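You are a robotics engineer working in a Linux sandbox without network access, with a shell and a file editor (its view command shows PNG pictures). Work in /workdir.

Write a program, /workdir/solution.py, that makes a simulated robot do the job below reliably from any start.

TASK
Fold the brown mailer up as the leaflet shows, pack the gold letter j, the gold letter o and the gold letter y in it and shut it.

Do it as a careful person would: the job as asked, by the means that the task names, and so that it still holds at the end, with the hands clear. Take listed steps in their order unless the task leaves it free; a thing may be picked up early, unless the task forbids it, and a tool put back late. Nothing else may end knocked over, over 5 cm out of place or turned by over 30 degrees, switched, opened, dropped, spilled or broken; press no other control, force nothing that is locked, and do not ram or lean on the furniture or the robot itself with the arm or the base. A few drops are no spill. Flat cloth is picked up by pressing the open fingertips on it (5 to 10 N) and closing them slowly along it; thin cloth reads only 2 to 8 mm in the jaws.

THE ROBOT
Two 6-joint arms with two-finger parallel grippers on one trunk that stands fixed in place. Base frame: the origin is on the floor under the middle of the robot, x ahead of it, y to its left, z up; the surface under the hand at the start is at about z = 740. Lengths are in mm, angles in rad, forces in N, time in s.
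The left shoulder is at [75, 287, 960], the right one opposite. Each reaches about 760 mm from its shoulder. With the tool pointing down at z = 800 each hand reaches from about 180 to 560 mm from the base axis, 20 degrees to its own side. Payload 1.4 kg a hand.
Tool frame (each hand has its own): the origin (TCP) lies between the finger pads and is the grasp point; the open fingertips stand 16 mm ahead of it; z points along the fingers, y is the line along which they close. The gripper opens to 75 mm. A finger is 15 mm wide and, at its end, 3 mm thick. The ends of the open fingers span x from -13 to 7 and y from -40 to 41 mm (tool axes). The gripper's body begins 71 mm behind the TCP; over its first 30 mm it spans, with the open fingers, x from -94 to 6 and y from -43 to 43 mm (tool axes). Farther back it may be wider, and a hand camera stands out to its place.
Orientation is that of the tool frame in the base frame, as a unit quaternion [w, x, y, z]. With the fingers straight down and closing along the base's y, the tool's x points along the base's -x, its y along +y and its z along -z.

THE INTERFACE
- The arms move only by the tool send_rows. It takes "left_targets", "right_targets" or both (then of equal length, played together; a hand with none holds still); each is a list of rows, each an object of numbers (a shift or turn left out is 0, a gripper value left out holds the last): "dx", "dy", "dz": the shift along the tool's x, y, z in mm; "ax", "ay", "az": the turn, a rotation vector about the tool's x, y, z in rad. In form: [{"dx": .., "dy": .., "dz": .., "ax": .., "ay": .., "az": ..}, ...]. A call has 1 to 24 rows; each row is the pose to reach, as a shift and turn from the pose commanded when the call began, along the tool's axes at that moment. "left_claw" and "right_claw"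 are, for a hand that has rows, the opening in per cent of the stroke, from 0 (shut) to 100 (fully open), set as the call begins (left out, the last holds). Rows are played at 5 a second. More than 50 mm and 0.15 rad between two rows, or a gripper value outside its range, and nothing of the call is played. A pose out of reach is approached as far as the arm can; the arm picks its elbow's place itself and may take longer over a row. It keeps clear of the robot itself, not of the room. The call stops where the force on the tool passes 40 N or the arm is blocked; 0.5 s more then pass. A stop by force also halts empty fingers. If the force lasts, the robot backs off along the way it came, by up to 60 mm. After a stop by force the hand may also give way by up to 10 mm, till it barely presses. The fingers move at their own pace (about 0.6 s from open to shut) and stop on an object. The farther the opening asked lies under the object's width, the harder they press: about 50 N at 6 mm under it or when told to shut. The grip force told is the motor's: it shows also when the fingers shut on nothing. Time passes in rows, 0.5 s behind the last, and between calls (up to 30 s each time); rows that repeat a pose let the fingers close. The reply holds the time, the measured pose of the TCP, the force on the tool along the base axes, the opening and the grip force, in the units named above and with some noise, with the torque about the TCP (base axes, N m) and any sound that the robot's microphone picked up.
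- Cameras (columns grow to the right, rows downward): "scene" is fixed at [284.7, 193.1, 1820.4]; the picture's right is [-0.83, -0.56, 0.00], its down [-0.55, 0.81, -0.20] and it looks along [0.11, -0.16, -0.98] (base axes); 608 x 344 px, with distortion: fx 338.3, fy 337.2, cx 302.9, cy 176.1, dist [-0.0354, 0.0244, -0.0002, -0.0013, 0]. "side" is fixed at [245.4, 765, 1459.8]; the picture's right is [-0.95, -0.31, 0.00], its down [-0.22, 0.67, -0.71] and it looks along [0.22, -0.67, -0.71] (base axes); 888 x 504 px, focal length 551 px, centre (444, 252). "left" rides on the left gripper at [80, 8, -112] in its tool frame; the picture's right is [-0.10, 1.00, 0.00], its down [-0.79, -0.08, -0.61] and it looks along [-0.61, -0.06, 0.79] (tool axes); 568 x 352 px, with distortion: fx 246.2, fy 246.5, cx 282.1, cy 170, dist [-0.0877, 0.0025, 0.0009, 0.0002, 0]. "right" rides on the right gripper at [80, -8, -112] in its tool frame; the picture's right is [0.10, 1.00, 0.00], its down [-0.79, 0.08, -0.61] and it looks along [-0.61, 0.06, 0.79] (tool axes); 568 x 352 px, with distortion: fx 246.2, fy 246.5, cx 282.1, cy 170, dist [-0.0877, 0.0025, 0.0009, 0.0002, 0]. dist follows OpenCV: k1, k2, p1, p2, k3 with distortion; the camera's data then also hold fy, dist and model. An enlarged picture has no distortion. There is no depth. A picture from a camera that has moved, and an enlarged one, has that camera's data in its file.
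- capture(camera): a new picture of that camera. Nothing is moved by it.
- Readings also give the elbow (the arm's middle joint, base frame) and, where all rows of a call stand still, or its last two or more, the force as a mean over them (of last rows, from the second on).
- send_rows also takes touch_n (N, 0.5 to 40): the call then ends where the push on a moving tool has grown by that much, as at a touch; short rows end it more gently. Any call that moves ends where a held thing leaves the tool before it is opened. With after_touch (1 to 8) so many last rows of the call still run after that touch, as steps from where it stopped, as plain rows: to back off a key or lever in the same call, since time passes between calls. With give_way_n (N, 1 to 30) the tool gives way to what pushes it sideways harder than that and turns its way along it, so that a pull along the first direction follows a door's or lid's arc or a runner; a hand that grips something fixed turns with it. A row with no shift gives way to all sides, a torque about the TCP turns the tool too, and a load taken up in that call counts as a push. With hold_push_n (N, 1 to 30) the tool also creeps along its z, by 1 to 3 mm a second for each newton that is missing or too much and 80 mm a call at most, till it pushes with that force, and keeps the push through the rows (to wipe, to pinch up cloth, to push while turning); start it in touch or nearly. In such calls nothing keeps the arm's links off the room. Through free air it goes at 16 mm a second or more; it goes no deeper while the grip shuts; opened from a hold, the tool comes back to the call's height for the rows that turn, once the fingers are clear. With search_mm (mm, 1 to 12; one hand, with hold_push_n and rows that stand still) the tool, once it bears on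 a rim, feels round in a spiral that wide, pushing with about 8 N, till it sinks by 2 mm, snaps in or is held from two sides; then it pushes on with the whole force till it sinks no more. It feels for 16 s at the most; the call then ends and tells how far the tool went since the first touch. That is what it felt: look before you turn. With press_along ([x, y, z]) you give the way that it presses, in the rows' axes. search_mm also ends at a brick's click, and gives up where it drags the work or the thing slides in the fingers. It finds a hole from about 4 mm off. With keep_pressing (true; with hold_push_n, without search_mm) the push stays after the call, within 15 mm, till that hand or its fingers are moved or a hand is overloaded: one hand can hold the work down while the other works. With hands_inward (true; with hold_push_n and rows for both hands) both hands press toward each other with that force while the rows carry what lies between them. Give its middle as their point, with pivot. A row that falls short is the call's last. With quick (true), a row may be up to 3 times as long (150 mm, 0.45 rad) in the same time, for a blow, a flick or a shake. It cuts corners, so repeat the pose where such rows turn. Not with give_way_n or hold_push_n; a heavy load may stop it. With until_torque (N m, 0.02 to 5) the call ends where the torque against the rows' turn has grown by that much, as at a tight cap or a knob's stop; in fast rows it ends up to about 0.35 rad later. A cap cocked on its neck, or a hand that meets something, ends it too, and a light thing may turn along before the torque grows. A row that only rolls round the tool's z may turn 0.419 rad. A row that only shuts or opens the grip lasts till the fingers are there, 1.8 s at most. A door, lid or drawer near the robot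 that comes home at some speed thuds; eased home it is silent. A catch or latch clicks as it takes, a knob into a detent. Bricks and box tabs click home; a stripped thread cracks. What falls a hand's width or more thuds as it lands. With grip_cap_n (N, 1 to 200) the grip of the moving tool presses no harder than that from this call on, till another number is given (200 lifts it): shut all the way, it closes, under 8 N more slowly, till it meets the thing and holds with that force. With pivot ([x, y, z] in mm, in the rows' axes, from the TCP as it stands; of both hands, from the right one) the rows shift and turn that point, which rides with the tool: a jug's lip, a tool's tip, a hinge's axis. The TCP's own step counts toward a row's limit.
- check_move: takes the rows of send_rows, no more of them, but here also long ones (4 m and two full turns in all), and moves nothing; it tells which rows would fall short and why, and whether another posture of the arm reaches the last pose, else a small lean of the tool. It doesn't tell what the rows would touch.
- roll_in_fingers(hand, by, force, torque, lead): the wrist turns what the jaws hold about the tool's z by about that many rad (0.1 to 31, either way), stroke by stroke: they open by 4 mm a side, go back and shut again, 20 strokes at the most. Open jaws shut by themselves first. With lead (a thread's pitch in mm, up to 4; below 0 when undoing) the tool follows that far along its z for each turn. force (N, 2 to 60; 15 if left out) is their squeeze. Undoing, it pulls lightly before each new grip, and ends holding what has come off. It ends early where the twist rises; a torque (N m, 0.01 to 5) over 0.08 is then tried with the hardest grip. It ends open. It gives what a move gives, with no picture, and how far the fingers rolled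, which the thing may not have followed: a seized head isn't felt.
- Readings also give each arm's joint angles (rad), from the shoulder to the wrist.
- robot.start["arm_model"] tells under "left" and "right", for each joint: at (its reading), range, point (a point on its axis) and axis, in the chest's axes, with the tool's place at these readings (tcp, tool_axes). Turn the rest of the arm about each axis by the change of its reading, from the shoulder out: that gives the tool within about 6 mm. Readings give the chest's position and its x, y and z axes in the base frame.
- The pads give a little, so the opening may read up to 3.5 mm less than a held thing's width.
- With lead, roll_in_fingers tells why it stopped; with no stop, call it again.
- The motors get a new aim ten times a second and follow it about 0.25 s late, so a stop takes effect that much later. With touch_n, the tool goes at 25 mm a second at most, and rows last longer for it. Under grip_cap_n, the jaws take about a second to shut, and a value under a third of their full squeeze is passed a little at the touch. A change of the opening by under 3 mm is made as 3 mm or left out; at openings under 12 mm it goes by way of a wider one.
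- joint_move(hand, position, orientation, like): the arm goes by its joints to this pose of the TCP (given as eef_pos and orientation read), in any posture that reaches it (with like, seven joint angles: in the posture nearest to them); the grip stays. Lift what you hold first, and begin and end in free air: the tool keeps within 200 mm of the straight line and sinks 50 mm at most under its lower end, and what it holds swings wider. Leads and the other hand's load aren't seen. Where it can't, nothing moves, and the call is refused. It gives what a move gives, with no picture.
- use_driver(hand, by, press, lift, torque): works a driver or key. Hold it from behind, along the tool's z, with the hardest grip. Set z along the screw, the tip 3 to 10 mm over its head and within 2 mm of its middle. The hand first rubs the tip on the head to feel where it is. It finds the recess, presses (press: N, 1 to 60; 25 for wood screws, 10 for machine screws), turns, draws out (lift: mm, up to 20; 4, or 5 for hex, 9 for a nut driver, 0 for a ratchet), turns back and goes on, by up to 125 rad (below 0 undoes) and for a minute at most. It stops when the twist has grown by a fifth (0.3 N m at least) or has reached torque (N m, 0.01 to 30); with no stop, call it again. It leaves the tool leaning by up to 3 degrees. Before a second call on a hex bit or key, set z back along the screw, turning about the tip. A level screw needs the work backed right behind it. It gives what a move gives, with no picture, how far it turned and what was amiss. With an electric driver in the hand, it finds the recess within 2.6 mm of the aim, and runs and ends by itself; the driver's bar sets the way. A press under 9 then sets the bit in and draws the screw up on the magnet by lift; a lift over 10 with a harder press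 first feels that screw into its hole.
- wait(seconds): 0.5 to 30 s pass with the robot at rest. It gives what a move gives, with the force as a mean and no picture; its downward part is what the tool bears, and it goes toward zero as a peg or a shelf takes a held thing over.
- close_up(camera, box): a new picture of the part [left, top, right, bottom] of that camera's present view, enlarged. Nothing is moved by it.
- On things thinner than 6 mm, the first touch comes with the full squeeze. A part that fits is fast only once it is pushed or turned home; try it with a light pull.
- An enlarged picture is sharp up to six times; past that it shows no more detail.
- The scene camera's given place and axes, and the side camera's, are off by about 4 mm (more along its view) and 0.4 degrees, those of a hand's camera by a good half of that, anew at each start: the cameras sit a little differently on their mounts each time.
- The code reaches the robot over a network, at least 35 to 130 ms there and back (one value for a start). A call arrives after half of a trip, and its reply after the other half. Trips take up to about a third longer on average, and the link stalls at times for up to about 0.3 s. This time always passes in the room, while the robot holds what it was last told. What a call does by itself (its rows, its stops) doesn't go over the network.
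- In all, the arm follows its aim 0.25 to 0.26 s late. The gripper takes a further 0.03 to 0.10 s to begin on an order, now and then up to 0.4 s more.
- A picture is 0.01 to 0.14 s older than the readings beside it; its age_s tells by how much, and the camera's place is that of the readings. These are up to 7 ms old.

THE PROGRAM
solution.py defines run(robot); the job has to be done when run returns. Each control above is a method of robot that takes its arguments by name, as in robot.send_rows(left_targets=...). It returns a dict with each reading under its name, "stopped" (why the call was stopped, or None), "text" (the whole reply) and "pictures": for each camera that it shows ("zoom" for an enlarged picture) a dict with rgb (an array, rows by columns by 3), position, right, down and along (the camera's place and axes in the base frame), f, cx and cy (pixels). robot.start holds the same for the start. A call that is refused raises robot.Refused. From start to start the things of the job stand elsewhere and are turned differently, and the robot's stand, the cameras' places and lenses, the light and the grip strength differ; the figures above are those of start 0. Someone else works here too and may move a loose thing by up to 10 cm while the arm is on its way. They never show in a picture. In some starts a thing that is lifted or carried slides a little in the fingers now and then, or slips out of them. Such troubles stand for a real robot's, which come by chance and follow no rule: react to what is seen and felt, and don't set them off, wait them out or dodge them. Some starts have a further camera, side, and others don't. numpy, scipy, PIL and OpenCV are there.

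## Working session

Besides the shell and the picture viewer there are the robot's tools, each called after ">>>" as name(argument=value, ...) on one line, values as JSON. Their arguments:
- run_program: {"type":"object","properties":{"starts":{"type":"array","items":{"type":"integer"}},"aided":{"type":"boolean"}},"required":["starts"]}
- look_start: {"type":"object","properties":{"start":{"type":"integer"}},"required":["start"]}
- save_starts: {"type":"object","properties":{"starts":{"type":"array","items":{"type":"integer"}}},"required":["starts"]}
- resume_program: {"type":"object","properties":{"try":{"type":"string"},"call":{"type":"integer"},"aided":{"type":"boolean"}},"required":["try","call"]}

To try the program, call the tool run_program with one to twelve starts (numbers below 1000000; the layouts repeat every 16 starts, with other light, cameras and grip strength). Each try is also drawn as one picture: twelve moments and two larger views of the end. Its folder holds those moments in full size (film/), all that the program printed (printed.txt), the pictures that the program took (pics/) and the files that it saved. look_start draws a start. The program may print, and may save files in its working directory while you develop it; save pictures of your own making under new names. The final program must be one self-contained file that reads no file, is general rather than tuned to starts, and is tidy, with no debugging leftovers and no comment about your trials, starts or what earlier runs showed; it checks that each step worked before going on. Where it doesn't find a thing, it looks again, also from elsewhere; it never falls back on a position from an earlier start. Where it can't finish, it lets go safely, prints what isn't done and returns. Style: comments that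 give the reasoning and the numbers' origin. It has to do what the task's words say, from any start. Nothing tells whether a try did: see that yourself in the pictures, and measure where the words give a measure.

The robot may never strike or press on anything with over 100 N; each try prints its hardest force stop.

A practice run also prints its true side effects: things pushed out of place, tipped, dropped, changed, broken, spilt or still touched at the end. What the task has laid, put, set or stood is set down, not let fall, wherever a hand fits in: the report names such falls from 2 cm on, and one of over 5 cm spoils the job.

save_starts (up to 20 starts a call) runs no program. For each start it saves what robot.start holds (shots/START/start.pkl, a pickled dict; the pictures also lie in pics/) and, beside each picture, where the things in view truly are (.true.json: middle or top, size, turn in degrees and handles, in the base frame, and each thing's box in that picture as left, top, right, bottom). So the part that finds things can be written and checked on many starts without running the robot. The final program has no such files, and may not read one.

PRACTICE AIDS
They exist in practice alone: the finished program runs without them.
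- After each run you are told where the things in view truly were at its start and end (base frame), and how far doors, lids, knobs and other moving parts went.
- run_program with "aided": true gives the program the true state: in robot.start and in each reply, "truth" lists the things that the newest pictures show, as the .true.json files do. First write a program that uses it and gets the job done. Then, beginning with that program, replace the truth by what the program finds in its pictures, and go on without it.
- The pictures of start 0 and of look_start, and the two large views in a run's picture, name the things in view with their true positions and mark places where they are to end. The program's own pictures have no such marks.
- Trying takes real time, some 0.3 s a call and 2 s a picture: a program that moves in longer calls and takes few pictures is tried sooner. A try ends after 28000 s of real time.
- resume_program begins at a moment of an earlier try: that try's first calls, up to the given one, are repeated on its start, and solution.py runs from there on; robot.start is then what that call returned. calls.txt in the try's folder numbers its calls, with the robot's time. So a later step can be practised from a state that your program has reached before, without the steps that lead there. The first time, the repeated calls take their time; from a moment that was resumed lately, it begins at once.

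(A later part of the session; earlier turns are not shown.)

```bash
cd /workdir/dev; cat k8_fold.py
```

```text
from k7_look import *  # DEV


def flap(side):
    return ("outer", side), ("rim", side), ("inner", side)


class Folding(Looking):
    """The folds.  Paths follow the panels' arcs about their creases."""

    def __init__(self, robot):
        super().__init__(robot)
        self.seated = {1: False, -1: False}      # whether a side wall's two tabs have clicked

    def hold_down(self, arm, point, banks=(40, 25, 10)):
        def plan(choice):
            tool = tip_at(point, attitude(0, choice[0], -arm.side * choice[1]), x=5 * np.sign(choice[0]))
            return [up(tool, 70), up(tool, 8), self.bearing(arm, up(tool, 2), 12)]

        path = plan(self.choose(arm, [(lean, bank) for bank in banks for lean in (10, 22, 34, 0, -12, 44)], plan))
        self.approach(arm, path[0], jaws=0)
        self.go(arm, path[1:])
        self.note("hold")  # DEV

    def straddle(self, name):
        """Lift a panel that lies flat: one fingertip stands on the card at the crease, the other takes the
        panel's end, and the hand turns about the crease."""
        arm, side = self.left, name[1]
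        u, length, turn = {"back ear": (90, EAR_END - EAR_V, 52), "front ear": (-82, EAR_END - EAR_V, 52),
                           "inner": (-20 if side == 1 else 0, SIDE_END - INNER_V, 48)}[name[0]]
        crease = abs(PANELS[name][1][1])
        opening = min(length + 4, 75)
        foot = np.array([u, side * (crease + length - opening), CARD])

        def plan(lean, deeper=0.0):
            axes = attitude(0, lean, -side * np.degrees((CARD + deeper) / opening))
            tool = tip_at([u, side * (crease + length), -deeper], axes, x=6 * np.sign(lean), y=side * opening / 2)
            near = [shifted(tool, [0, side * out, z]) for out, z in ((12, 70), (12, 8), (12, -1), (-3, -1))]
            return near + [self.bearing(arm, crease_turn(name, a) @ tool, 20, foot) for a in np.linspace(0, turn, 6)]

        lean = self.choose(arm, (15, 22, 30, 38, 8, 0, -8), plan)
        for deeper in (0.5, 2, 3.5):      # a fingertip that stands too high rides over the card's end
            path = plan(lean, deeper)
            self.approach(arm, path[0], jaws=opening)
            self.reach(arm, path[1:4])
            self.go(arm, path[4], 40)
            self.go(arm, path[4], jaws=0, grip_cap_n=7.5, rest=1)
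            self.note("grip")  # DEV
            self.go(arm, path[5:], 70)
            self.note("raised", name)  # DEV
            lifted = arm.width > length / 2
            self.go(arm, path[-1] if lifted else up(self.where(arm), 10), jaws=75, grip_cap_n=200, rest=1)
            self.go(arm, [up(self.where(arm), 8), up(self.where(arm), 30)])
            if lifted:
                self.travel(arm, up(path[0], 15))
                self.angles[name] = 20
                return
        raise Setback("a panel's end slips from the finger")

    def fold_ear(self, arm, name):
        side = name[1]
        u = 88 if name[0] == "back ear" else -84

        def plan(choice):
            lean, bank, end_bank = choice

            def finger(angle, radius, below, up_finger=0):
                axes = attitude(0, lean, -side * np.interp(angle, (60, 130), (bank, end_bank)))
                point = apply(crease_turn(name, angle), [u, side * (EAR_V + radius), CARD / 2 - below])
                return tip_at(point + up_finger * axes[:, 2], axes)

            scoop = [finger(a, EAR_END - EAR_V, 0, 12) for a in (18, 27, 36, 45, 55)]
            beside = shifted(scoop[0], [0, side * 18, 0])
            return ([up(beside, 70), beside] + scoop
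                    + [finger(a, 45, 4.5) for a in (75, 100, 120, 140, 160, 172, 183, 160, 135, 110, 85, 70)]
                    + [up(finger(70, 52, 4.5), 50)])

        path = plan(self.choose(arm, [(lean, *banks) for banks in ((22, 0), (12, -10), (40, 40))
                                      for lean in (15, 25, 35, 5, -5)], plan))
        self.approach(arm, path[0], jaws=0)
        self.go(arm, path[1:7], 70)
        self.note("scooped", name)  # DEV
        self.go(arm, path[7:14], 80, rest=1)
        self.note("over", name)  # DEV
        self.go(arm, path[14:], 100)
        self.angles[name] = 89
        self.note("free", name)  # DEV

    def ear_grip(self, name, wall_angle, lean, reach=(44, 48)):
        """Tool pose with the jaws on a standing ear."""
        wall = PANELS[name][0]
        u = WALL_U + reach[0]
        point = apply(crease_turn(wall, wall_angle), [u if wall == "back" else -u, name[1] * EAR_V, reach[1]])
        return pose(point, attitude(0, lean))

    def slide(self, arm, tool, goal):
        """Carry the mailer over the table, gripped at tool, until its frame is at goal."""
        start = self.box
        self.hands.move(arm, [between(start, goal, k) @ tool for k in np.linspace(0, 1, 6)[1:]], 70, rest=1)
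        self.box = goal

    def pinch(self, arm, tool, above):
        self.approach(arm, above, jaws=34)
        self.go(arm, tool, 100)
        self.go(arm, tool, jaws=0, grip_cap_n=40, rest=1)
        self.note("pinch")  # DEV
        expect(arm.width > 1, "the fingers missed the ear")

    def let_go(self, arm, height=75):
        self.go(arm, self.where(arm), jaws=30, grip_cap_n=200)
        self.lift_off(arm, height)

    def raise_wall(self, wall, enough):
        """Pinch the wall's left ear and turn the hand with it about the crease.  The wrist has 50 to 60 degrees
        for that; each stroke leaves the wall higher, and the last one keeps hold of it."""
        arm, way = self.left, 1 if wall == "back" else -1

        def turned(grip, start, end):
            """The crease's spring would lift the floor off the table, so the hand also bears down."""
            return [self.bearing(arm, crease_turn(wall, a - start) @ grip, np.interp(a, (15, 50), (0, 4)),
                                 np.array([way * WALL_U, EAR_V, 0])) for a in np.linspace(start, end, 6)]

        def last_lean(angle):
            return np.interp(angle, (50, 90), (48, 56) if wall == "back" else (-44, -26))

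        for _ in range(8):
            start = min(self.angles.get(wall, 0), 65)

            def plan(choice):
                lean, turn = choice
                grip = self.ear_grip((wall + " ear", 1), start, lean, (54, 34))
                above = pose(grip[:3, 3] + [0, 0, 50], attitude(0, lean + 8 * way))
                return [above] + [crease_turn(wall, a) @ grip for a in np.linspace(0, turn, 4)]

            choices = [(last_lean(start + turn) - way * (turn + spare), turn)
                       for turn in np.arange(min(93 - start, 72), 15, -3) for spare in (0, 4, 8, 12)]
            lean, turn = self.choose(arm, choices, plan, 0.05)
            above, grip, *_, high = plan((lean, turn))
            self.pinch(arm, grip, above)
            self.go(arm, turned(grip, start, start + turn)[1:], 60, rest=1)
            expect(arm.width > 1, "the ear slipped from the fingers")
            top = self.angles[wall] = start + turn
            self.note("wall %d+%d lean %d" % (start, turn, lean), "box", wall, "lid", (wall + " ear", 1))  # DEV
            self.look(wall)
            self.note("  seen %.0f" % self.angles[wall])  # DEV
            if self.angles[wall] < top - 6:      # the ear has turned in the fingers
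                top = self.angles[wall]
            self.angles[wall] = top
            if top >= enough:
                return
            rest = self.angles[wall] = 0.6 * (top - 15) - (7 if wall == "back" else 1)
            self.go(arm, [crease_turn(wall, a - top) @ high for a in np.linspace(top, rest, 5)[1:]], 70)
            self.let_go(arm, 50)
        raise Setback(f"the {wall} wall could not be raised")

    def flap_point(self, side, angles, along, below):
        """A point on the side flap's inner wall, at a distance along it from its crease."""
        place = panel_poses(dict(zip((("outer", side), ("rim", side), ("inner", side)), angles)))["inner", side]
        return apply(place, [0, side * (INNER_V + along), CARD / 2 - below])

    def raise_flap(self, arm, peak):
        side = arm.side
        start, rest = self.angles.get(("outer", side), 0), 0.6 * (peak - 15) - 2

        def plan(lean):
            def finger(angles, along, below, up_finger=0):
                axes = attitude(0, lean, -side * 42)
                return tip_at(self.flap_point(side, angles, along, below) + up_finger * axes[:, 2], axes)

            scoop = [finger(np.add(a, (start, 0, 0)), 70, 0, 14) for a in ((0, 0, 15), (3, 1, 20), (10, 4, 24), (20, 8, 28))]
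            beside = shifted(scoop[0], [0, side * 28, 0])
            push = [finger((a, 8, 33), 55, 4.5) for a in np.linspace(start + 35, peak, 4)]
            back = [finger(a, 52, 4.5) for a in ((peak - 20, 10, 28), (rest + 3, 4, 22), (rest - 8, 0, 18))]
            return [up(beside, 70), beside] + scoop + push + back + [shifted(back[-1], [0, side * 45, 20]),
                                                                     shifted(back[-1], [0, side * 45, 80])]

        path = plan(self.choose(arm, (10, 20, 30, 0), plan))
        self.approach(arm, path[0], jaws=0)
        self.go(arm, path[1:6], 70)
        self.note("scooped", *[(n, side) for n in ("outer", "rim", "inner")])  # DEV
        self.go(arm, path[6:10], 90)
        self.note("flap up", "box", *[(n, side) for n in ("outer", "rim", "inner")])  # DEV
        self.go(arm, path[10:], 120)
        self.angles.update({("outer", side): rest, ("rim", side): 1, ("inner", side): 22})
        self.note("free", *[(n, side) for n in ("outer", "rim", "inner")])  # DEV

    def prop_walls(self):
        """The left hand raises each wall in turn; the right hand's fingers take it over, lying across its ear."""
        holder, helper = self.right, self.left
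        axes = attitude(-90, -38)
        edge = np.array([-27, 0, -1])

        def finger(angle, tilt, newtons):
            spot = apply(crease_turn("front", angle), [-WALL_U - 70.9, -EAR_V, 29])
            tool = hinge(spot, V, -tilt * DEG) @ pose(spot - axes @ (edge + [0, -33.5, 0]), axes)
            return self.bearing(holder, tool, newtons, spot + [0 if tilt else 33, 0, 0], 0.15 * U if tilt else 0 * U)

        def check_hold(tilt):
            expect(gap(self.where(holder), finger(90, tilt, 0), 0) < 18, "a wall has slipped from under the finger")

        self.raise_wall("front", 85)
        angle = self.angles["front"]
        self.travel(holder, up(finger(angle, 10, 0), 45), jaws=62)
        self.go(holder, [up(finger(angle, 10, 0), 10), finger(angle, 10, 4), finger(90, 10, 12)], 50, rest=1)
        self.note("front held", "box", "front", ("front ear", -1))  # DEV
        self.let_go(helper, 50)
        self.go(holder, finger(92, 10, 12), 40, rest=1)
        self.angles["front"] = 90
        self.note("front up %.0f" % gap(self.where(holder), finger(90, 10, 0), 0), "box", "front", ("front ear", -1))  # DEV
        check_hold(10)
        self.raise_wall("back", 86)
        self.go(holder, finger(92, 0, 16), 30, rest=1)
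        for _ in range(2):
            here = self.where(holder)
            self.go(holder, self.bearing(holder, here, 16, apply(here, edge)), 30, rest=1)
        self.note("both held %.0f" % gap(self.where(holder), finger(90, 0, 0), 0), "box", "front", "back", ("front ear", -1), ("back ear", -1))  # DEV
        self.let_go(helper, 100)
        self.angles["back"] = 90
        self.go(helper, shifted(self.where(helper), [0, 110, 15]), 150)
        self.note("helper off", "box", "front", "back", "lid", ("front ear", 1), ("back ear", 1))  # DEV
        check_hold(0)

    def wall_grip(self, side):
        """Tool pose with the jaws deep over a side wall."""
        return tip_at([-18, side * 95, 22], attitude(0, 16))

    def roll_flap(self, arm):
        """One fingertip raises the outer wall and then wipes the rest of the flap over its top.  Rim and inner wall
        yield at nearly the same moment; only a finger that is near them and slides away from them bends the rim."""
        side, rest = arm.side, self.angles["outer", arm.side]
        top = np.array([-22, side * SIDE_V, 76.5])

        def finger(spot, opening, bank, lean=16):
            return tip_at(spot, attitude(0, lean, -side * bank), y=-side * (opening / 2 + 1.5))

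        def on_flap(angles, along, *hand):
            return finger(self.flap_point(side, angles, along, 1.5) + top[0] * U, *hand)

        def plan(lean):
            bank = min(62 - 0.4 * rest, 54)
            under = [on_flap((rest + a, 1, 21), along, 6, bank, lean) for a, along in ((-6, 76), (-1, 50), (5, 20), (9, -8))]
            rise = [on_flap((a, 0, 0), -16, 6, np.interp(a, (45, 88), (bank, 28)), np.interp(a, (56, 75), (lean, 16)))
                    for a in np.linspace(rest + 14, 90, 5)]
            return [shifted(under[0], [0, side * 25, z]) for z in (60, 0)] + under + rise

        path = plan(self.choose(arm, (16, 8, 2), plan, 0.1))
        self.approach(arm, path[0], jaws=6)
        self.go(arm, path[1:], 80)
        self.note("up", "box", *flap(side))  # DEV
        self.angles.update(dict(zip(flap(side), (90, 45, 45))))
        self.go(arm, [on_flap((90, 1, 21), -6, 44, 26)] * 3 + [on_flap((90, 3, 23), 13, 44, 24)], 50, jaws=44, rest=1)
        slack = np.zeros(3)
        for angle, bank, newtons in ((24, 24, 3), (40, 22, 5), (57, 20, 6), (76, 20, 6), (97, 20, 6), (118, 18, 5), (138, 14, 4)):
            tip = apply(self.where(arm), [0, -side * 23.5, FINGERTIP])
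            self.note(" r %.1f phi %.0f" % (np.linalg.norm((tip - top)[1:]), np.degrees(np.arctan2(-side * (tip - top)[1], (tip - top)[2]))), *flap(side))  # DEV
            radius, turn = np.clip(np.linalg.norm((tip - top)[1:]) + 2.5, 20, 24 + angle / 9), rx(side * angle * DEG)
            spot = top + turn @ [0, 0, radius]
            slack = self.follow(arm, [(finger(spot, 44, bank), newtons * turn @ [0, -side, 0.45], spot, None)], slack=slack)
        self.note("rolled", "box", *flap(side))  # DEV

    def seat_tabs(self, arm):
        """The jaws bring the tabs over their slots and the palm presses on the rim.  Clamped, the inner wall cannot
        slide down; it does at an opening between 9.2 and 10.6 mm, the double wall being 9.8 mm thick."""
        side, clicks = arm.side, self.hands.clicks
        spot = np.array([-35, side * 95, 79])

        def palm(height):
            return tip_at([22, side * 95, height], attitude(0, 37))

        self.go(arm, palm(26), 60, jaws=40, rest=1)
        self.note("palm", "box", *flap(side))  # DEV
        self.go(arm, palm(24), jaws=14, grip_cap_n=200, rest=2)
        self.note("closed", "box", *flap(side))  # DEV
        # The soft arm presses harder on a line that slants away from its shoulder.
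        press = self.bearing(arm, palm(16), 22, spot, (spot - apply(inv(self.box), arm_root(side))) * [1, 1, 0] / 1400)
        self.go(arm, press, 80, rest=1)
        for opening in (0, 10, 0, 9.4, 0, 10.6, 16, 10, 0, 9.7):
            self.go(arm, press, jaws=opening, rest=3)
            self.note("jaws %.1f" % opening, "box", *flap(side))  # DEV
            if self.hands.clicks - clicks >= 2:
                self.go(arm, self.where(arm), 60)
                return
        raise Setback("the tabs did not click")

    def roll_in(self, arm):
        self.roll_flap(arm)
        self.seat_tabs(arm)
        self.seated[arm.side] = True
        self.angles.update(dict.fromkeys(flap(arm.side), 90))
        self.leave_wall(arm)

    def hold_wall(self, goal):
        """The left hand takes the mailer by its finished wall and slides it to goal."""
        grip = self.wall_grip(1)
        self.approach(self.left, up(grip, 90), jaws=34)
        self.go(self.left, grip, rest=1)
        self.go(self.left, grip, jaws=0, grip_cap_n=40, rest=2)
        self.note("wall held", "box")  # DEV
        expect(5 < self.left.width < 15, "the fingers missed the wall")
        self.look()
        self.slide(self.left, self.where(self.left), goal)

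    def leave_wall(self, arm):
        self.go(arm, self.where(arm), jaws=26, grip_cap_n=200, rest=1)
        self.go(arm, self.wall_grip(arm.side), 50)
        self.go(arm, up(self.wall_grip(arm.side), 90), 150)

    def lid_path(self, side):
        """From before the upright lid, past the tuck's side edge, to where the jaws lie on the lid itself."""
        return [tip_at([u, side * v, z], attitude(-side * 90, lean, side * bank))
                for u, v, z, lean, bank in ((5, 128, 215, 42, 12), (WALL_U, 108, 212, 42, 8), (WALL_U, 70, 198, 45, 3),
                                            (WALL_U, 52, 181, 45, 0))]

    def hold_lid(self, arm):
        path = self.lid_path(arm.side)
        self.approach(arm, path[0], jaws=44)
        self.go(arm, path[1:], 120)
        self.go(arm, path[-1], jaws=0, grip_cap_n=40, rest=2)
        self.note("lid held", "box", "lid", "tuck")  # DEV
        expect(arm.width > 1, "the fingers missed the lid")

    def release_lid(self, arm):
        self.go(arm, self.where(arm), jaws=44, grip_cap_n=200, rest=1)
        self.go(arm, self.lid_path(arm.side)[::-1], 150)

    def fold_wing(self, arm):
        side = arm.side

        def plan(bank):
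            def finger(angle, gap=0.0):
                axes = attitude(0, np.interp(angle, (0, 80, 165), (0, 12, 56)), -side * bank)
                place = panel_poses({"back": 90, ("wing", side): angle})["wing", side]
                normal = -place[:3, 2]
                spot = apply(place, [LID_U + 68, side * (WING_V + 44), -gap])
                return tip_at(spot + normal * (np.abs(normal @ axes[:, :2]) @ [6.5, 3]), axes)

            behind = finger(0, 14)
            return ([shifted(finger(60), [35, side * 90, 20]), shifted(behind, [0, side * 45, 10]), behind]
                    + [finger(a) for a in (0, 20, 40, 60, 80, 100, 120, 140, 160, 176)] + [finger(176, -9)]
                    + [finger(a) for a in (160, 140, 120, 100, 80)] + [shifted(finger(80), [-10, side * 70, 15])])

        path = plan(self.choose(arm, (45, 55, 35, 25), plan))
        self.approach(arm, path[0], jaws=0)
        self.go(arm, path[1:4], 120)
        self.go(arm, path[4:8], 80)
        self.note("wing 80", "box", "lid", ("wing", side))  # DEV
        self.go(arm, path[8:14], 80, rest=1)
        self.note("wing over", "box", "lid", ("wing", side))  # DEV
        self.go(arm, path[14:], 100)
        self.angles["wing", side] = 89
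        self.note("free", "box", "lid", ("wing", side))  # DEV

    def crease_tuck(self, arm):
        grip = tip_at([WALL_U, arm.side * 58, 233], attitude(-arm.side * 90, 70))

        def turned(lid, tuck, newtons):
            place = lid_places(lid, tuck)[1]
            return self.bearing(arm, place @ inv(lid_places(0, 0)[1]) @ grip, newtons, apply(place, [TUCK_U, 0, 0]))

        self.go(arm, self.where(arm), jaws=24, grip_cap_n=200, rest=1)
        self.go(arm, grip)
        self.go(arm, grip, jaws=0, grip_cap_n=40, rest=2)
        self.go(arm, [turned(-4 * k, 102 * k, 6) for k in np.linspace(0, 1, 9)], 80, rest=1)
        self.note("tuck", "box", "lid", "tuck")  # DEV
        self.angles["tuck"] = 46
        self.go(arm, [turned(-3, 85, 5), turned(-2, 65, 4), turned(0, 46, 0)], 90, rest=1)
        self.go(arm, self.where(arm), jaws=30, grip_cap_n=200, rest=1)
        self.go(arm, shifted(self.where(arm), [0, arm.side * 60, 10]), 100)
        self.note("free", "box", "lid", "tuck")  # DEV

    def follow(self, arm, steps, speed=50.0, slack=np.zeros(3)):
        """steps: (tool, force on the work, its point, jaws).  What the hand falls short by is added to the next
        step, since the joints' friction and the card's stiffness are known only roughly."""
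        for tool, force, point, jaws in steps:
            self.go(arm, shifted(self.bearing(arm, tool, 1, point, force + np.array([0, 0, 1])), slack), speed, jaws, rest=1)
            slack = np.clip(slack + 0.8 * (tool[:3, 3] - self.where(arm)[:3, 3]), -14, 14)
            if jaws: self.note("follow %s" % slack.round(), "box", "lid", "tuck")  # DEV
        return slack

    def reach(self, arm, tools):
        self.follow(arm, [(tool, np.zeros(3), None, None) for tool in tools], 90)

    def shut_lid(self, arm):
        def contacts(lid, tuck):
            on_lid, on_tuck = lid_places(lid, tuck)
            return apply(on_lid, [TUCK_U - 36, 0, 0]), apply(on_tuck, [TUCK_U + 42, 0, 0])

        def finger(spot, front, opening, tilt, newtons, slant):
            """The front (+1) or the rear (-1) fingertip at a spot."""
            tool = tip_at(spot, attitude(-arm.side * 90, 18, arm.side * tilt), x=7, y=-front * arm.side * opening / 2)
            return tool, newtons * np.array([np.sin(slant * DEG), 0, -np.cos(slant * DEG)]), spot, opening

        def astride(lid):
            rear, front = contacts(lid, 117)
            return finger(front, 1, np.linalg.norm(rear - front), np.degrees(np.arctan2(*(rear - front)[[2, 0]])), 4, 0)

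        start = finger(contacts(0, self.angles["tuck"])[1], 1, 56, 14, 0, 0)[0]
        self.approach(arm, shifted(start, [-20, arm.side * 110, 18]), jaws=56)
        self.go(arm, up(start, 18))
        slack = self.follow(arm, [(up(start, 8), np.zeros(3), None, None)])
        slack = self.follow(arm, [finger(contacts(lid, tuck)[1], 1, 56, *rest) for lid, tuck, *rest in (
            (3, 60, 14, 1.5, 0), (9, 76, 10, 3, 3), (12, 92, 4, 4.5, 10), (12, 106, -3, 5, 14), (12, 115, -9, 5, 16))], slack=slack)
        slack = self.follow(arm, [astride(lid) for lid in (13, 24, 36, 48, 57, 63, 67, 67)], slack=slack)
        self.angles.update(lid=67, tuck=105)
        self.follow(arm, [finger(contacts(lid, 0)[0], -1, opening, tilt, newtons, lid - 85) for lid, opening, tilt, newtons in (
            (68, 49, 25, 4), (70, 70, 6, 5), (78, 70, 0, 6), (86, 70, 0, 7), (90, 70, 0, 14))], slack=slack)
        self.go(arm, [self.where(arm), up(self.where(arm), 15)], 25)
        self.lift_off(arm, 70)
        self.note("off", "box", "lid", "tuck")  # DEV
```

```bash
cd /workdir/dev; cat k9_job.py; cat xlib.py; cat x21.py; cat lg.sh; cat mk.sh
```

```text
from k8_fold import *  # DEV

FIRST_EAR = ("back ear", 1)
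EARS = (FIRST_EAR, ("back ear", -1), ("front ear", -1), ("front ear", 1))
SLOTS = (54, 0, -54)       # the letters' places across the floor

# Places on the table where both arms have the reach and the wrist travel for a step.
LEFT_WALL_PLACE, RIGHT_WALL_PLACE, PACKING_PLACE = station(388, 190, 22), station(382, 168, 22), station(378, 145, 0)


class Job(Folding):
    """Each step does what is still missing of its part, so that it can be repeated after a setback."""

    def __init__(self, robot):
        super().__init__(robot)
        self.ear_place = None
        self.letters, self.packed = {}, {}

    def lying(self, names, least):
        return [name for name in names if self.angles.get(name, 0) < least]

    def stand(self, names, least):
        self.survey(*names)
        return not self.lying(names, least)

    def locate(self):
        """The blank on the table is the measure for everything: the scene camera and both arms are fitted to it."""
        for arm in (self.right, self.left):
            self.hands.jump(arm, parking_place(arm))
        self.scene_error = np.eye(4)
        fit = self.find_mailer(spread=IN_SCENE, turns=range(-180, 180, 5))
        self.settle(fit)
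        self.scene_error = self.box @ inv(fit.box)
        for arm in (self.left, self.right):
            if not any(self.calibrate(arm) for _ in range(3)):
                raise Unfinished(f"the {arm.hand} hand's camera does not make out the blank")

    def carry_by_ear(self, goal):
        for _ in range(3):
            if gap(self.box, goal) > 16:
                grip = self.ear_grip(FIRST_EAR, self.angles.get("back", 0), 15)
                self.park(self.right)
                self.pinch(self.left, grip, up(grip, 70))
                self.slide(self.left, grip, goal)
                self.let_go(self.left)
                self.look()

    def stand_first_ear(self):
        self.hold_down(self.right, [0, -235, CARD])
        self.straddle(FIRST_EAR)
        self.fold_ear(self.left, FIRST_EAR)
        self.lift_off(self.right)

    def stand_ears(self):
        left, right = self.left, self.right
        if self.ear_place is None:      # 15 mm to the left keeps the turning blank off what lies to its right
            self.ear_place = station(np.clip(self.box[0, 3], 355, 405), max(self.box[1, 3] + 15, 200), 0)
        self.carry_by_ear(self.ear_place)
        ears = self.lying(EARS, 65)
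        for name in self.lying([("inner", 1), ("inner", -1)], 5) + self.lying(ears, 35):
            self.straddle(name)
        for arm, spot, banks in ((left, [0, -140, CARD], (22, 10)), (right, [-20, 60, CARD], (40, 25, 10))):
            own, other = [ear for ear in ears[::-1] if ear[1] == arm.side], self.hands.other(arm)
            if own:
                self.hold_down(other, spot, banks)
                for ear in own:
                    self.fold_ear(arm, ear)
                self.lift_off(other)
                self.park(other)

    def crease_flaps(self):
        self.carry_by_ear(self.ear_place)
        for arm, peak in ((self.left, 92), (self.right, 56)):
            other = self.hands.other(arm)
            if self.angles.get(("outer", arm.side), 0) < 0.3 * (peak - 25):
                if ("outer", arm.side) in self.angles:      # the finger missed the flap's end before
                    self.straddle(("inner", arm.side))
                self.park(arm)
                self.hold_down(other, [-10, -20 * arm.side, CARD], (25, 12))
                self.raise_flap(arm, peak)
                self.lift_off(other)

    def flaps_creased(self):
        self.survey(("outer", 1), ("outer", -1))
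        return self.angles["outer", 1] > 20 and self.angles["outer", -1] > 8

    def build_left_wall(self):
        self.carry_by_ear(LEFT_WALL_PLACE)
        self.prop_walls()
        self.roll_in(self.left)
        self.lift_off(self.right, 100)

    def build_right_wall(self):
        self.hold_wall(RIGHT_WALL_PLACE)
        self.roll_in(self.right)
        self.park(self.right)
        self.look()
        self.slide(self.left, self.where(self.left), PACKING_PLACE)
        self.leave_wall(self.left)

    def wall_stands(self, side):
        """Seated tabs click; and a flap that is not held springs open, which shows from above."""
        self.locked -= set(flap(side))
        self.survey(*(("front", "back") if side == 1 else ()), *flap(side))
        if not self.seated[side] or self.angles["outer", side] < 75:
            return False
        self.locked |= {"front", "back", *EARS, *flap(side)}
        self.angles.update(dict.fromkeys(self.locked, 90), front=88)      # its ears have a little play
        return True

    def plan_packing(self, name, slots):
        """Best first: (cost, slot, arm, frame of the grip, its width, lean, tool when set down, letter's pose then)."""
        letter = self.letters[name]
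        others = [other.points() for other in self.letters.values() if other is not letter]
        packed = [other.points() for other in self.packed.values()]
        plans = []
        for arm in (self.right, self.left):
            choices = pick_choices(arm, letter, self.box, others)
            choices = [c for c in choices if c[2] < 25][:3] + [c for c in choices if c[2] >= 25][:4]
            for slot, (cost, *grip) in itertools.product(slots, choices):
                price, *placing = place_choice(arm, letter, *grip, self.box, slot, packed)
                plans.append((cost + price, slot, arm, *grip, *placing))
            if any(plan[0] < 10 for plan in plans):
                break
        return sorted((plan for plan in plans if plan[0] < np.inf), key=lambda plan: plan[0])

    def pack_letters(self):
        if gap(self.box, PACKING_PLACE) > 30:
            self.hold_wall(PACKING_PLACE)
            self.leave_wall(self.left)
            self.look()
        names = [name for name in LETTERS if name not in self.packed]
        self.letters = self.find_letters(names)
        names = [name for name in LETTERS if name in self.letters]
        for name in names:
            self.packed.pop(name, None)
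        slots = sorted(SLOTS, key=lambda v: -min([abs(v - p.place[1, 3]) for p in self.packed.values()], default=0))[:len(names)]
        costs = {(name, plan[1]): plan[0] for name in names for plan in self.plan_packing(name, slots)[::-1]}
        slots = min(itertools.permutations(slots), key=lambda order: sum(costs.get(key, 50) for key in zip(names, order)))
        for name, slot in zip(names, slots):
            plans = self.plan_packing(name, [slot])
            if not plans:
                raise Setback(f"no hand can take the letter {name}")
            self.note("plan %s %.1f slot %d w%d lean %d" % (name, plans[0][0], slot, plans[0][4], plans[0][5]), arm=plans[0][2])  # DEV
            self.pack(self.letters[name], *plans[0][2:])

    def pack(self, letter, arm, frame, width, lean, down, lying):
        def check_grip():
            expect(arm.width > 3, f"the letter {letter.name} is not in the fingers")

        self.park(self.hands.other(arm))
        self.travel(arm, inv(self.box) @ backed_off(pad_at(letter.place @ frame, lean), 95), min(width + 22, 75))
        seen = self.see_letter(arm, letter)
        if seen.score < 0.6 or gap(seen.place, letter.place, 40) > 28:
            raise Setback(f"the letter {letter.name} has been moved")
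        grip = pad_at(seen.place @ frame, lean)
        self.reach(arm, [inv(self.box) @ backed_off(grip, distance) for distance in (70, 30, 0)])
        self.go(arm, self.where(arm), jaws=0, grip_cap_n=12, rest=6)      # the letters are soft
        self.note("grip " + letter.name)  # DEV
        check_grip()
        load = letter.points(inv(pad_at(frame, lean))) * 1.25
        try:
            self.go(arm, inv(self.box) @ up(grip, 30))
            check_grip()
            for _ in range(3):
                self.travel(arm, up(down, 100), load=load, speed=170)
                check_grip()
                if self.look() < 10:
                    break
            self.reach(arm, [up(down, height) for height in (90, 20, -1)])
        except Setback:
            if arm.width > 3:      # back to where it lay, so that letting go does not drop it
                self.travel(arm, inv(self.box) @ up(grip, 30), load=load, speed=120)
                self.go(arm, inv(self.box) @ grip, 60)
            raise
        self.note("down " + letter.name)  # DEV
        check_grip()
        self.go(arm, inv(self.box) @ arm.aim, jaws=width + 10, grip_cap_n=200, rest=1)
        self.go(arm, [backed_off(self.where(arm), 20), up(down, 100)], 120)
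        self.packed[letter.name] = Letter(letter.name, letter.line, lying)
        del self.letters[letter.name]

    def letters_packed(self):
        """A letter that was set down inside, but is not made out there, must at least not be seen outside."""
        self.survey()
        inside = self.look_inside()
        for name, letter in inside.items():
            self.packed[name] = Letter(name, letter.line, inv(self.box) @ letter.place)
        if len(inside) < len(LETTERS):
            for name in self.find_letters([]):
                self.packed.pop(name, None)
        return len(self.packed) == len(LETTERS)

    def fold_wings(self):
        for arm in (self.right, self.left):
            other = self.hands.other(arm)
            if self.lying([("wing", arm.side)], 68):
                self.hold_lid(other)
                self.fold_wing(arm)
                self.park(arm)
                self.release_lid(other)
                self.park(other)

    def fold_tuck(self):
        self.hold_lid(self.right)
        self.crease_tuck(self.right)

    def close_lid(self):
        self.shut_lid(self.left)

    def lid_shut(self):
        self.survey("lid", "tuck")
        self.angles["lid"] = self.lid_angle()
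        return self.angles["lid"] > 86 and self.angles["tuck"] > 70

    def steps(self):
        """What is to be done, in the leaflet's order, how, and the check that it has been."""
        return [
            ("standing the first ear up", self.stand_first_ear, lambda: self.stand([FIRST_EAR], 65)),
            ("standing the other ears up", self.stand_ears, lambda: self.stand(EARS, 65)),
            ("creasing the side flaps", self.crease_flaps, self.flaps_creased),
            ("raising front and back and locking the left wall", self.build_left_wall, lambda: self.wall_stands(1)),
            ("locking the right wall", self.build_right_wall, lambda: self.wall_stands(-1)),
            ("packing the letters", self.pack_letters, self.letters_packed),
            ("folding the lid's wings in", self.fold_wings, lambda: self.stand([("wing", 1), ("wing", -1)], 68)),
            ("folding the tuck flap", self.fold_tuck, lambda: self.stand(["tuck"], 25)),
            ("shutting the lid", self.close_lid, self.lid_shut),
        ]

    def attempt(self, what, action, check):
        for _ in range(4):
            for part in (action, check):
                try:
                    if part():
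                        return
                except Setback as setback:
                    print(f"Setback in {what}: {setback}.")
                    self.retreat()
        raise Unfinished(f"{what} did not work in four attempts")


def run(robot):
    job = Job(robot)
    steps = job.steps()
    try:
        job.locate()
        while steps:
            job.attempt(*steps[0])
            steps.pop(0)
    except (Unfinished, Setback, robot.Refused) as trouble:
        with contextlib.suppress(Setback, robot.Refused):
            job.retreat()
        print(f"Stopped: {trouble}.  Not done: {'; '.join(step[0] for step in steps)}.")
    else:
        print("The mailer is folded up, holds the three letters and is shut.")
from k9_job import *  # DEV
import pickle, time, os, sys, traceback
np.set_printoptions(precision=1,suppress=True,linewidth=200)
NAME={'front wall':'front','back wall':'back','lid':'lid','tuck flap':'tuck','front ear':'front ear','back ear':'back ear','outer wall':'outer','wall top':'rim','inner wall':'inner','lid wing':'wing'}
CODE={'front':'F','back':'B','lid':'Lid','tuck':'Tk','front ear':'fe','back ear':'be','outer':'o','rim':'t','inner':'i','wing':'w'}
def code(n): return CODE[n] if isinstance(n,str) else ('L' if n[1]>0 else 'R')+CODE[n[0]]
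def tang(truth):
    A={}
    for t in truth or []:
        if 'now' in t:
            n=t['name'].replace('brown mailer ','')
            A[(NAME[n.split(' ',1)[1]],1 if n[0]=='l' else -1) if n.startswith(('left ','right ')) else NAME[n]]=t['now']
    return A
def tbox(truth):
    for t in truth or []:
        if t['name']=='brown mailer': return station(*t['centre'][:2],t['yaw']+90),t['tilt']
    return None,None
def tletters(truth): return {t['name'][-1]:pose(np.array(t['centre'])-[0,0,8],rz(t['yaw']*DEG)) for t in truth or [] if 'gold letter' in t['name']}
def diff(a,b): return untwist(inv(a)@b)[[0,1,5]]*[1,1,57.3]
def xyh(b): return np.r_[b[:2,3],heading_of(b)].round()
def extra(r):
    known=('time_s','left_eef','left_ori','left_wrist','left_ft','left_wid','left_grasp','left_joint a','left_elbow','right_eef','right_ori','right_wrist','right_ft','right_wid','right_grasp','right_joint a','right_elbow','chest','left joints allow','right joints allow','left_mean','right_mean')
    return ' | '.join(l for l in r['text'].split('\n') if l and not l.startswith(known))
KEEP=('box','angles','locked','seated','scene_error','ear_place','G','calls')
class DevJob(Job):
    def __init__(W,robot,saved=None):
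        W.calls=0; W.last='left'; W.dry=getattr(robot,'dry',0) is True; W.truth=None; W.G=None; W.stage=''; W.quiet=('grip','hold','scooped','free','pinch'); W.out=open('log.txt','w',buffering=1); W.time=0
        start=saved['start'] if saved else robot.start
        class Count:
            def __getattr__(s,n):
                if n=='start': return start
                f=getattr(robot,n)
                if not callable(f) or n=='Refused': return f
                def g(**k):
                    W.calls+=1; r=f(**k); W.time=r.get('time_s',W.time)
                    for h in('left','right'):
                        if h+'_targets' in k: W.last=h
                    if 'heard' in r or r['stopped'] or 'out of reach' in r['text'] or 'leant' in r['text']: W.log(' *',extra(r)[:200])
                    if r.get('truth'): W.truth=r['truth']
                    return r
                return g
        super().__init__(Count()); W.note=W.devnote; W.hands.reply=robot.start
        if saved:
            W.__dict__.update(saved['job']); W.packed={n:Letter(*a) for n,a in saved['packed'].items()}
            for a in(W.left,W.right): a.__dict__.update(saved['arms'][a.hand])
        if W.dry: robot.work=W; globals()['expect']=lambda *a: None
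        if W.dry and os.environ.get('CARD'): W.bearing=lambda arm,tool,*a,**k: tool
    def log(W,*a): print(W.calls,*a,file=W.out)
    def keep(W,name):
        pickle.dump(dict(start={k:v for k,v in W.robot.start.items()},job={k:getattr(W,k) for k in KEEP},packed={n:(l.name,l.line,l.place) for n,l in W.packed.items()},
            arms={a.hand:{**a.__dict__,'sightings':[]} for a in(W.left,W.right)}),open('%s_%d.pkl'%(name,W.calls),'wb'))
        W.log('== kept',name,'t=%.0f'%W.time,W.tstate(W.truth))
    def tstate(W,truth,names=None):
        b,tilt=tbox(truth); A=tang(truth)
        return ('box%s t%.0f '%(xyh(b if W.G is None else W.G@b),tilt) if b is not None and (names is None or 'box' in names) else '')+' '.join('%s=%.0f'%(code(n),a) for n,a in A.items() if (abs(a)>3 if names is None else n in names))
    def devnote(W,tag,*names,arm=None,fit=None,found=None,**k):
        if tag=='travel':
            if k['room']<0 or k['tried']>25: W.log(' travel tight',{a:round(float(b)) for a,b in k.items()}); W.dry and print(W.stage,'travel tight',k,file=sys.stderr)
        elif tag=='look':
            b=tbox(W.truth)[0]
            if b is not None and W.G is None: W.G=W.box@inv(b); W.log('frame',diff(b,W.box))
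            e=diff(W.G@b,W.box) if b is not None else np.zeros(3); m=diff(k['before'],W.box)
            if np.abs(e).max()>2 or np.abs(m).max()>3 or fit.share<.85: W.log(' look moved',m,'err',e,'share %.2f'%fit.share,fit.points)
        elif tag=='survey':
            A=tang(W.truth); W.log('survey',xyh(W.box),' '.join('%s=%.0f/%.0f'%(code(n),W.angles[n],A.get(n,np.nan)) for n in names))
        elif tag=='sighting': W.log('sighting',arm.hand,'%.2f'%fit.share,fit.points,untwist(inv(W.box)@fit.box)*[1,1,1,57,57,57])
        elif found is not None:
            T=tletters(W.truth); G=np.eye(4) if W.G is None else W.G
            W.log(tag,' '.join('%s %.2f %s e%s'%(n,l.score,xyh(inv(W.box)@l.place) if tag=='inside' else xyh(l.place),(xyh(l.place)-xyh(G@T[l.name])) if l.name in T else '?') for n,l in found.items()),
                  {n:apply(inv(W.box)@G,p[:3,3]).round().tolist() for n,p in T.items()} if tag=='inside' else '')
        elif tag not in W.quiet:
            a=arm or getattr(W.hands,W.last)
            W.log(tag,a.hand[0],apply(W.where(a),[0,0,16]).round(),'F',(W.box[:3,:3].T@a.force).round(),'w',a.width,W.tstate(W.hands.reply.get('truth'),names))
    def record(W,photo,kind):
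        if W.dry: return photo
        p=dict(photo.picture); p['rgb']=cv2.imencode('.png',p['rgb'])[1]
        pickle.dump(dict(kind=kind,call=W.calls,stage=W.stage,pic=p,camera=photo.camera,clear=cv2.imencode('.png',photo.clear)[1],truth=W.truth,G=W.G,box=W.box,angles=dict(W.angles),locked=set(W.locked)),open('shot%03d.pkl'%W.calls,'wb'))
        return photo
    def scene_photo(W,points=None): return W.record(super().scene_photo(points),'scene' if points is None else 'zoom')
    def hand_photo(W,arm): return W.record(super().hand_photo(arm),arm.hand)
    def retreat(W):
        W.log('!! retreat',repr(sys.exc_info()[1]),[f.name for f in traceback.extract_tb(sys.exc_info()[2])][1:5],W.tstate(W.truth)); super().retreat()
class DryJob(DevJob):
    def look(W,*n): return 0
    def survey(W,*n): W.park(W.right,W.left)
    def locate(W):
        import lay; W.box=tbox(lay.things(int(os.environ.get('START',10))).values())[0]
        for a in(W.right,W.left): W.hands.jump(a,parking_place(a))
        for a in(W.left,W.right):
            V=W.calibration_views(a); print(a.hand,len(V),np.ptp([inverse(a.side,t)[0] for t in V],axis=0).round(1))
            for t in V: W.travel(a,inv(W.box)@t)
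            W.park(a)
    def find_letters(W,names):
        import lay; W.park(W.left,W.right); return {n:Letter(n,LETTERS[n],p) for n,p in tletters(lay.things(int(os.environ.get('START',10))).values()).items() if n in names}
    def see_letter(W,arm,l): l.score=1; return l
    def lid_angle(W): super().lid_angle(); return 90
    def look_inside(W): super().look_inside(); return {}
    def hand_photo(W,arm):
        p=W.robot.start['pictures'][arm.hand]; ph=Photo(p,arm.tool@arm.mount); h=hand_points(arm.width); ph.hide(apply(arm.tool,h[h[:,2]>-80])); return ph
def dev_run(robot,path=None,first=0,last=9,cls=DevJob):
    W=(DryJob if getattr(robot,'dry',0) is True else cls)(robot,path and pickle.load(open(path,'rb')))
    try:
        if not path: W.locate(); W.keep('cal')
        for what,action,check in W.steps()[first:last]:
            W.stage=action.__name__; W.attempt(what,action,check); W.keep(W.stage)
    except (Unfinished,Setback,robot.Refused) as e:
        with contextlib.suppress(Setback,robot.Refused): W.retreat()
        print('STOPPED',W.calls,W.stage,repr(e)); W.log('STOPPED',repr(e))
    else: print('DONE',W.calls,W.time); W.log('DONE')
    return W
from xlib import *  # DEV
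def run(robot):
    dev_run(robot)
#!/bin/bash
# lg.sh RUN from-pattern lines
sed -n "/$2/,\$p" /workdir/runs/$1/log.txt | head -${3:-40} | sed 's/ (the readings are from.*//; s/; the commanded pose.*//; s/\. / /g; s/\.\]/]/g; s/  */ /g; s/\[ /[/g; s/out of reach, approached as far as the arm can: row [0-9]*//' | cut -c1-${4:-150}
#!/bin/bash
# mk.sh xN.py [pkl]: build a dev solution (keeps DEV notes) and dry-run it
cd /workdir/dev; cat $(ls k[0-9]_*.py) xlib.py $1 | grep -v '^from [kx][0-9l].*# DEV$' > ../solution.py
python3 dry.py ${START:-10} ${2:-$(grep -o "/workdir/runs/[^']*pkl" $1 | head -1)}
```

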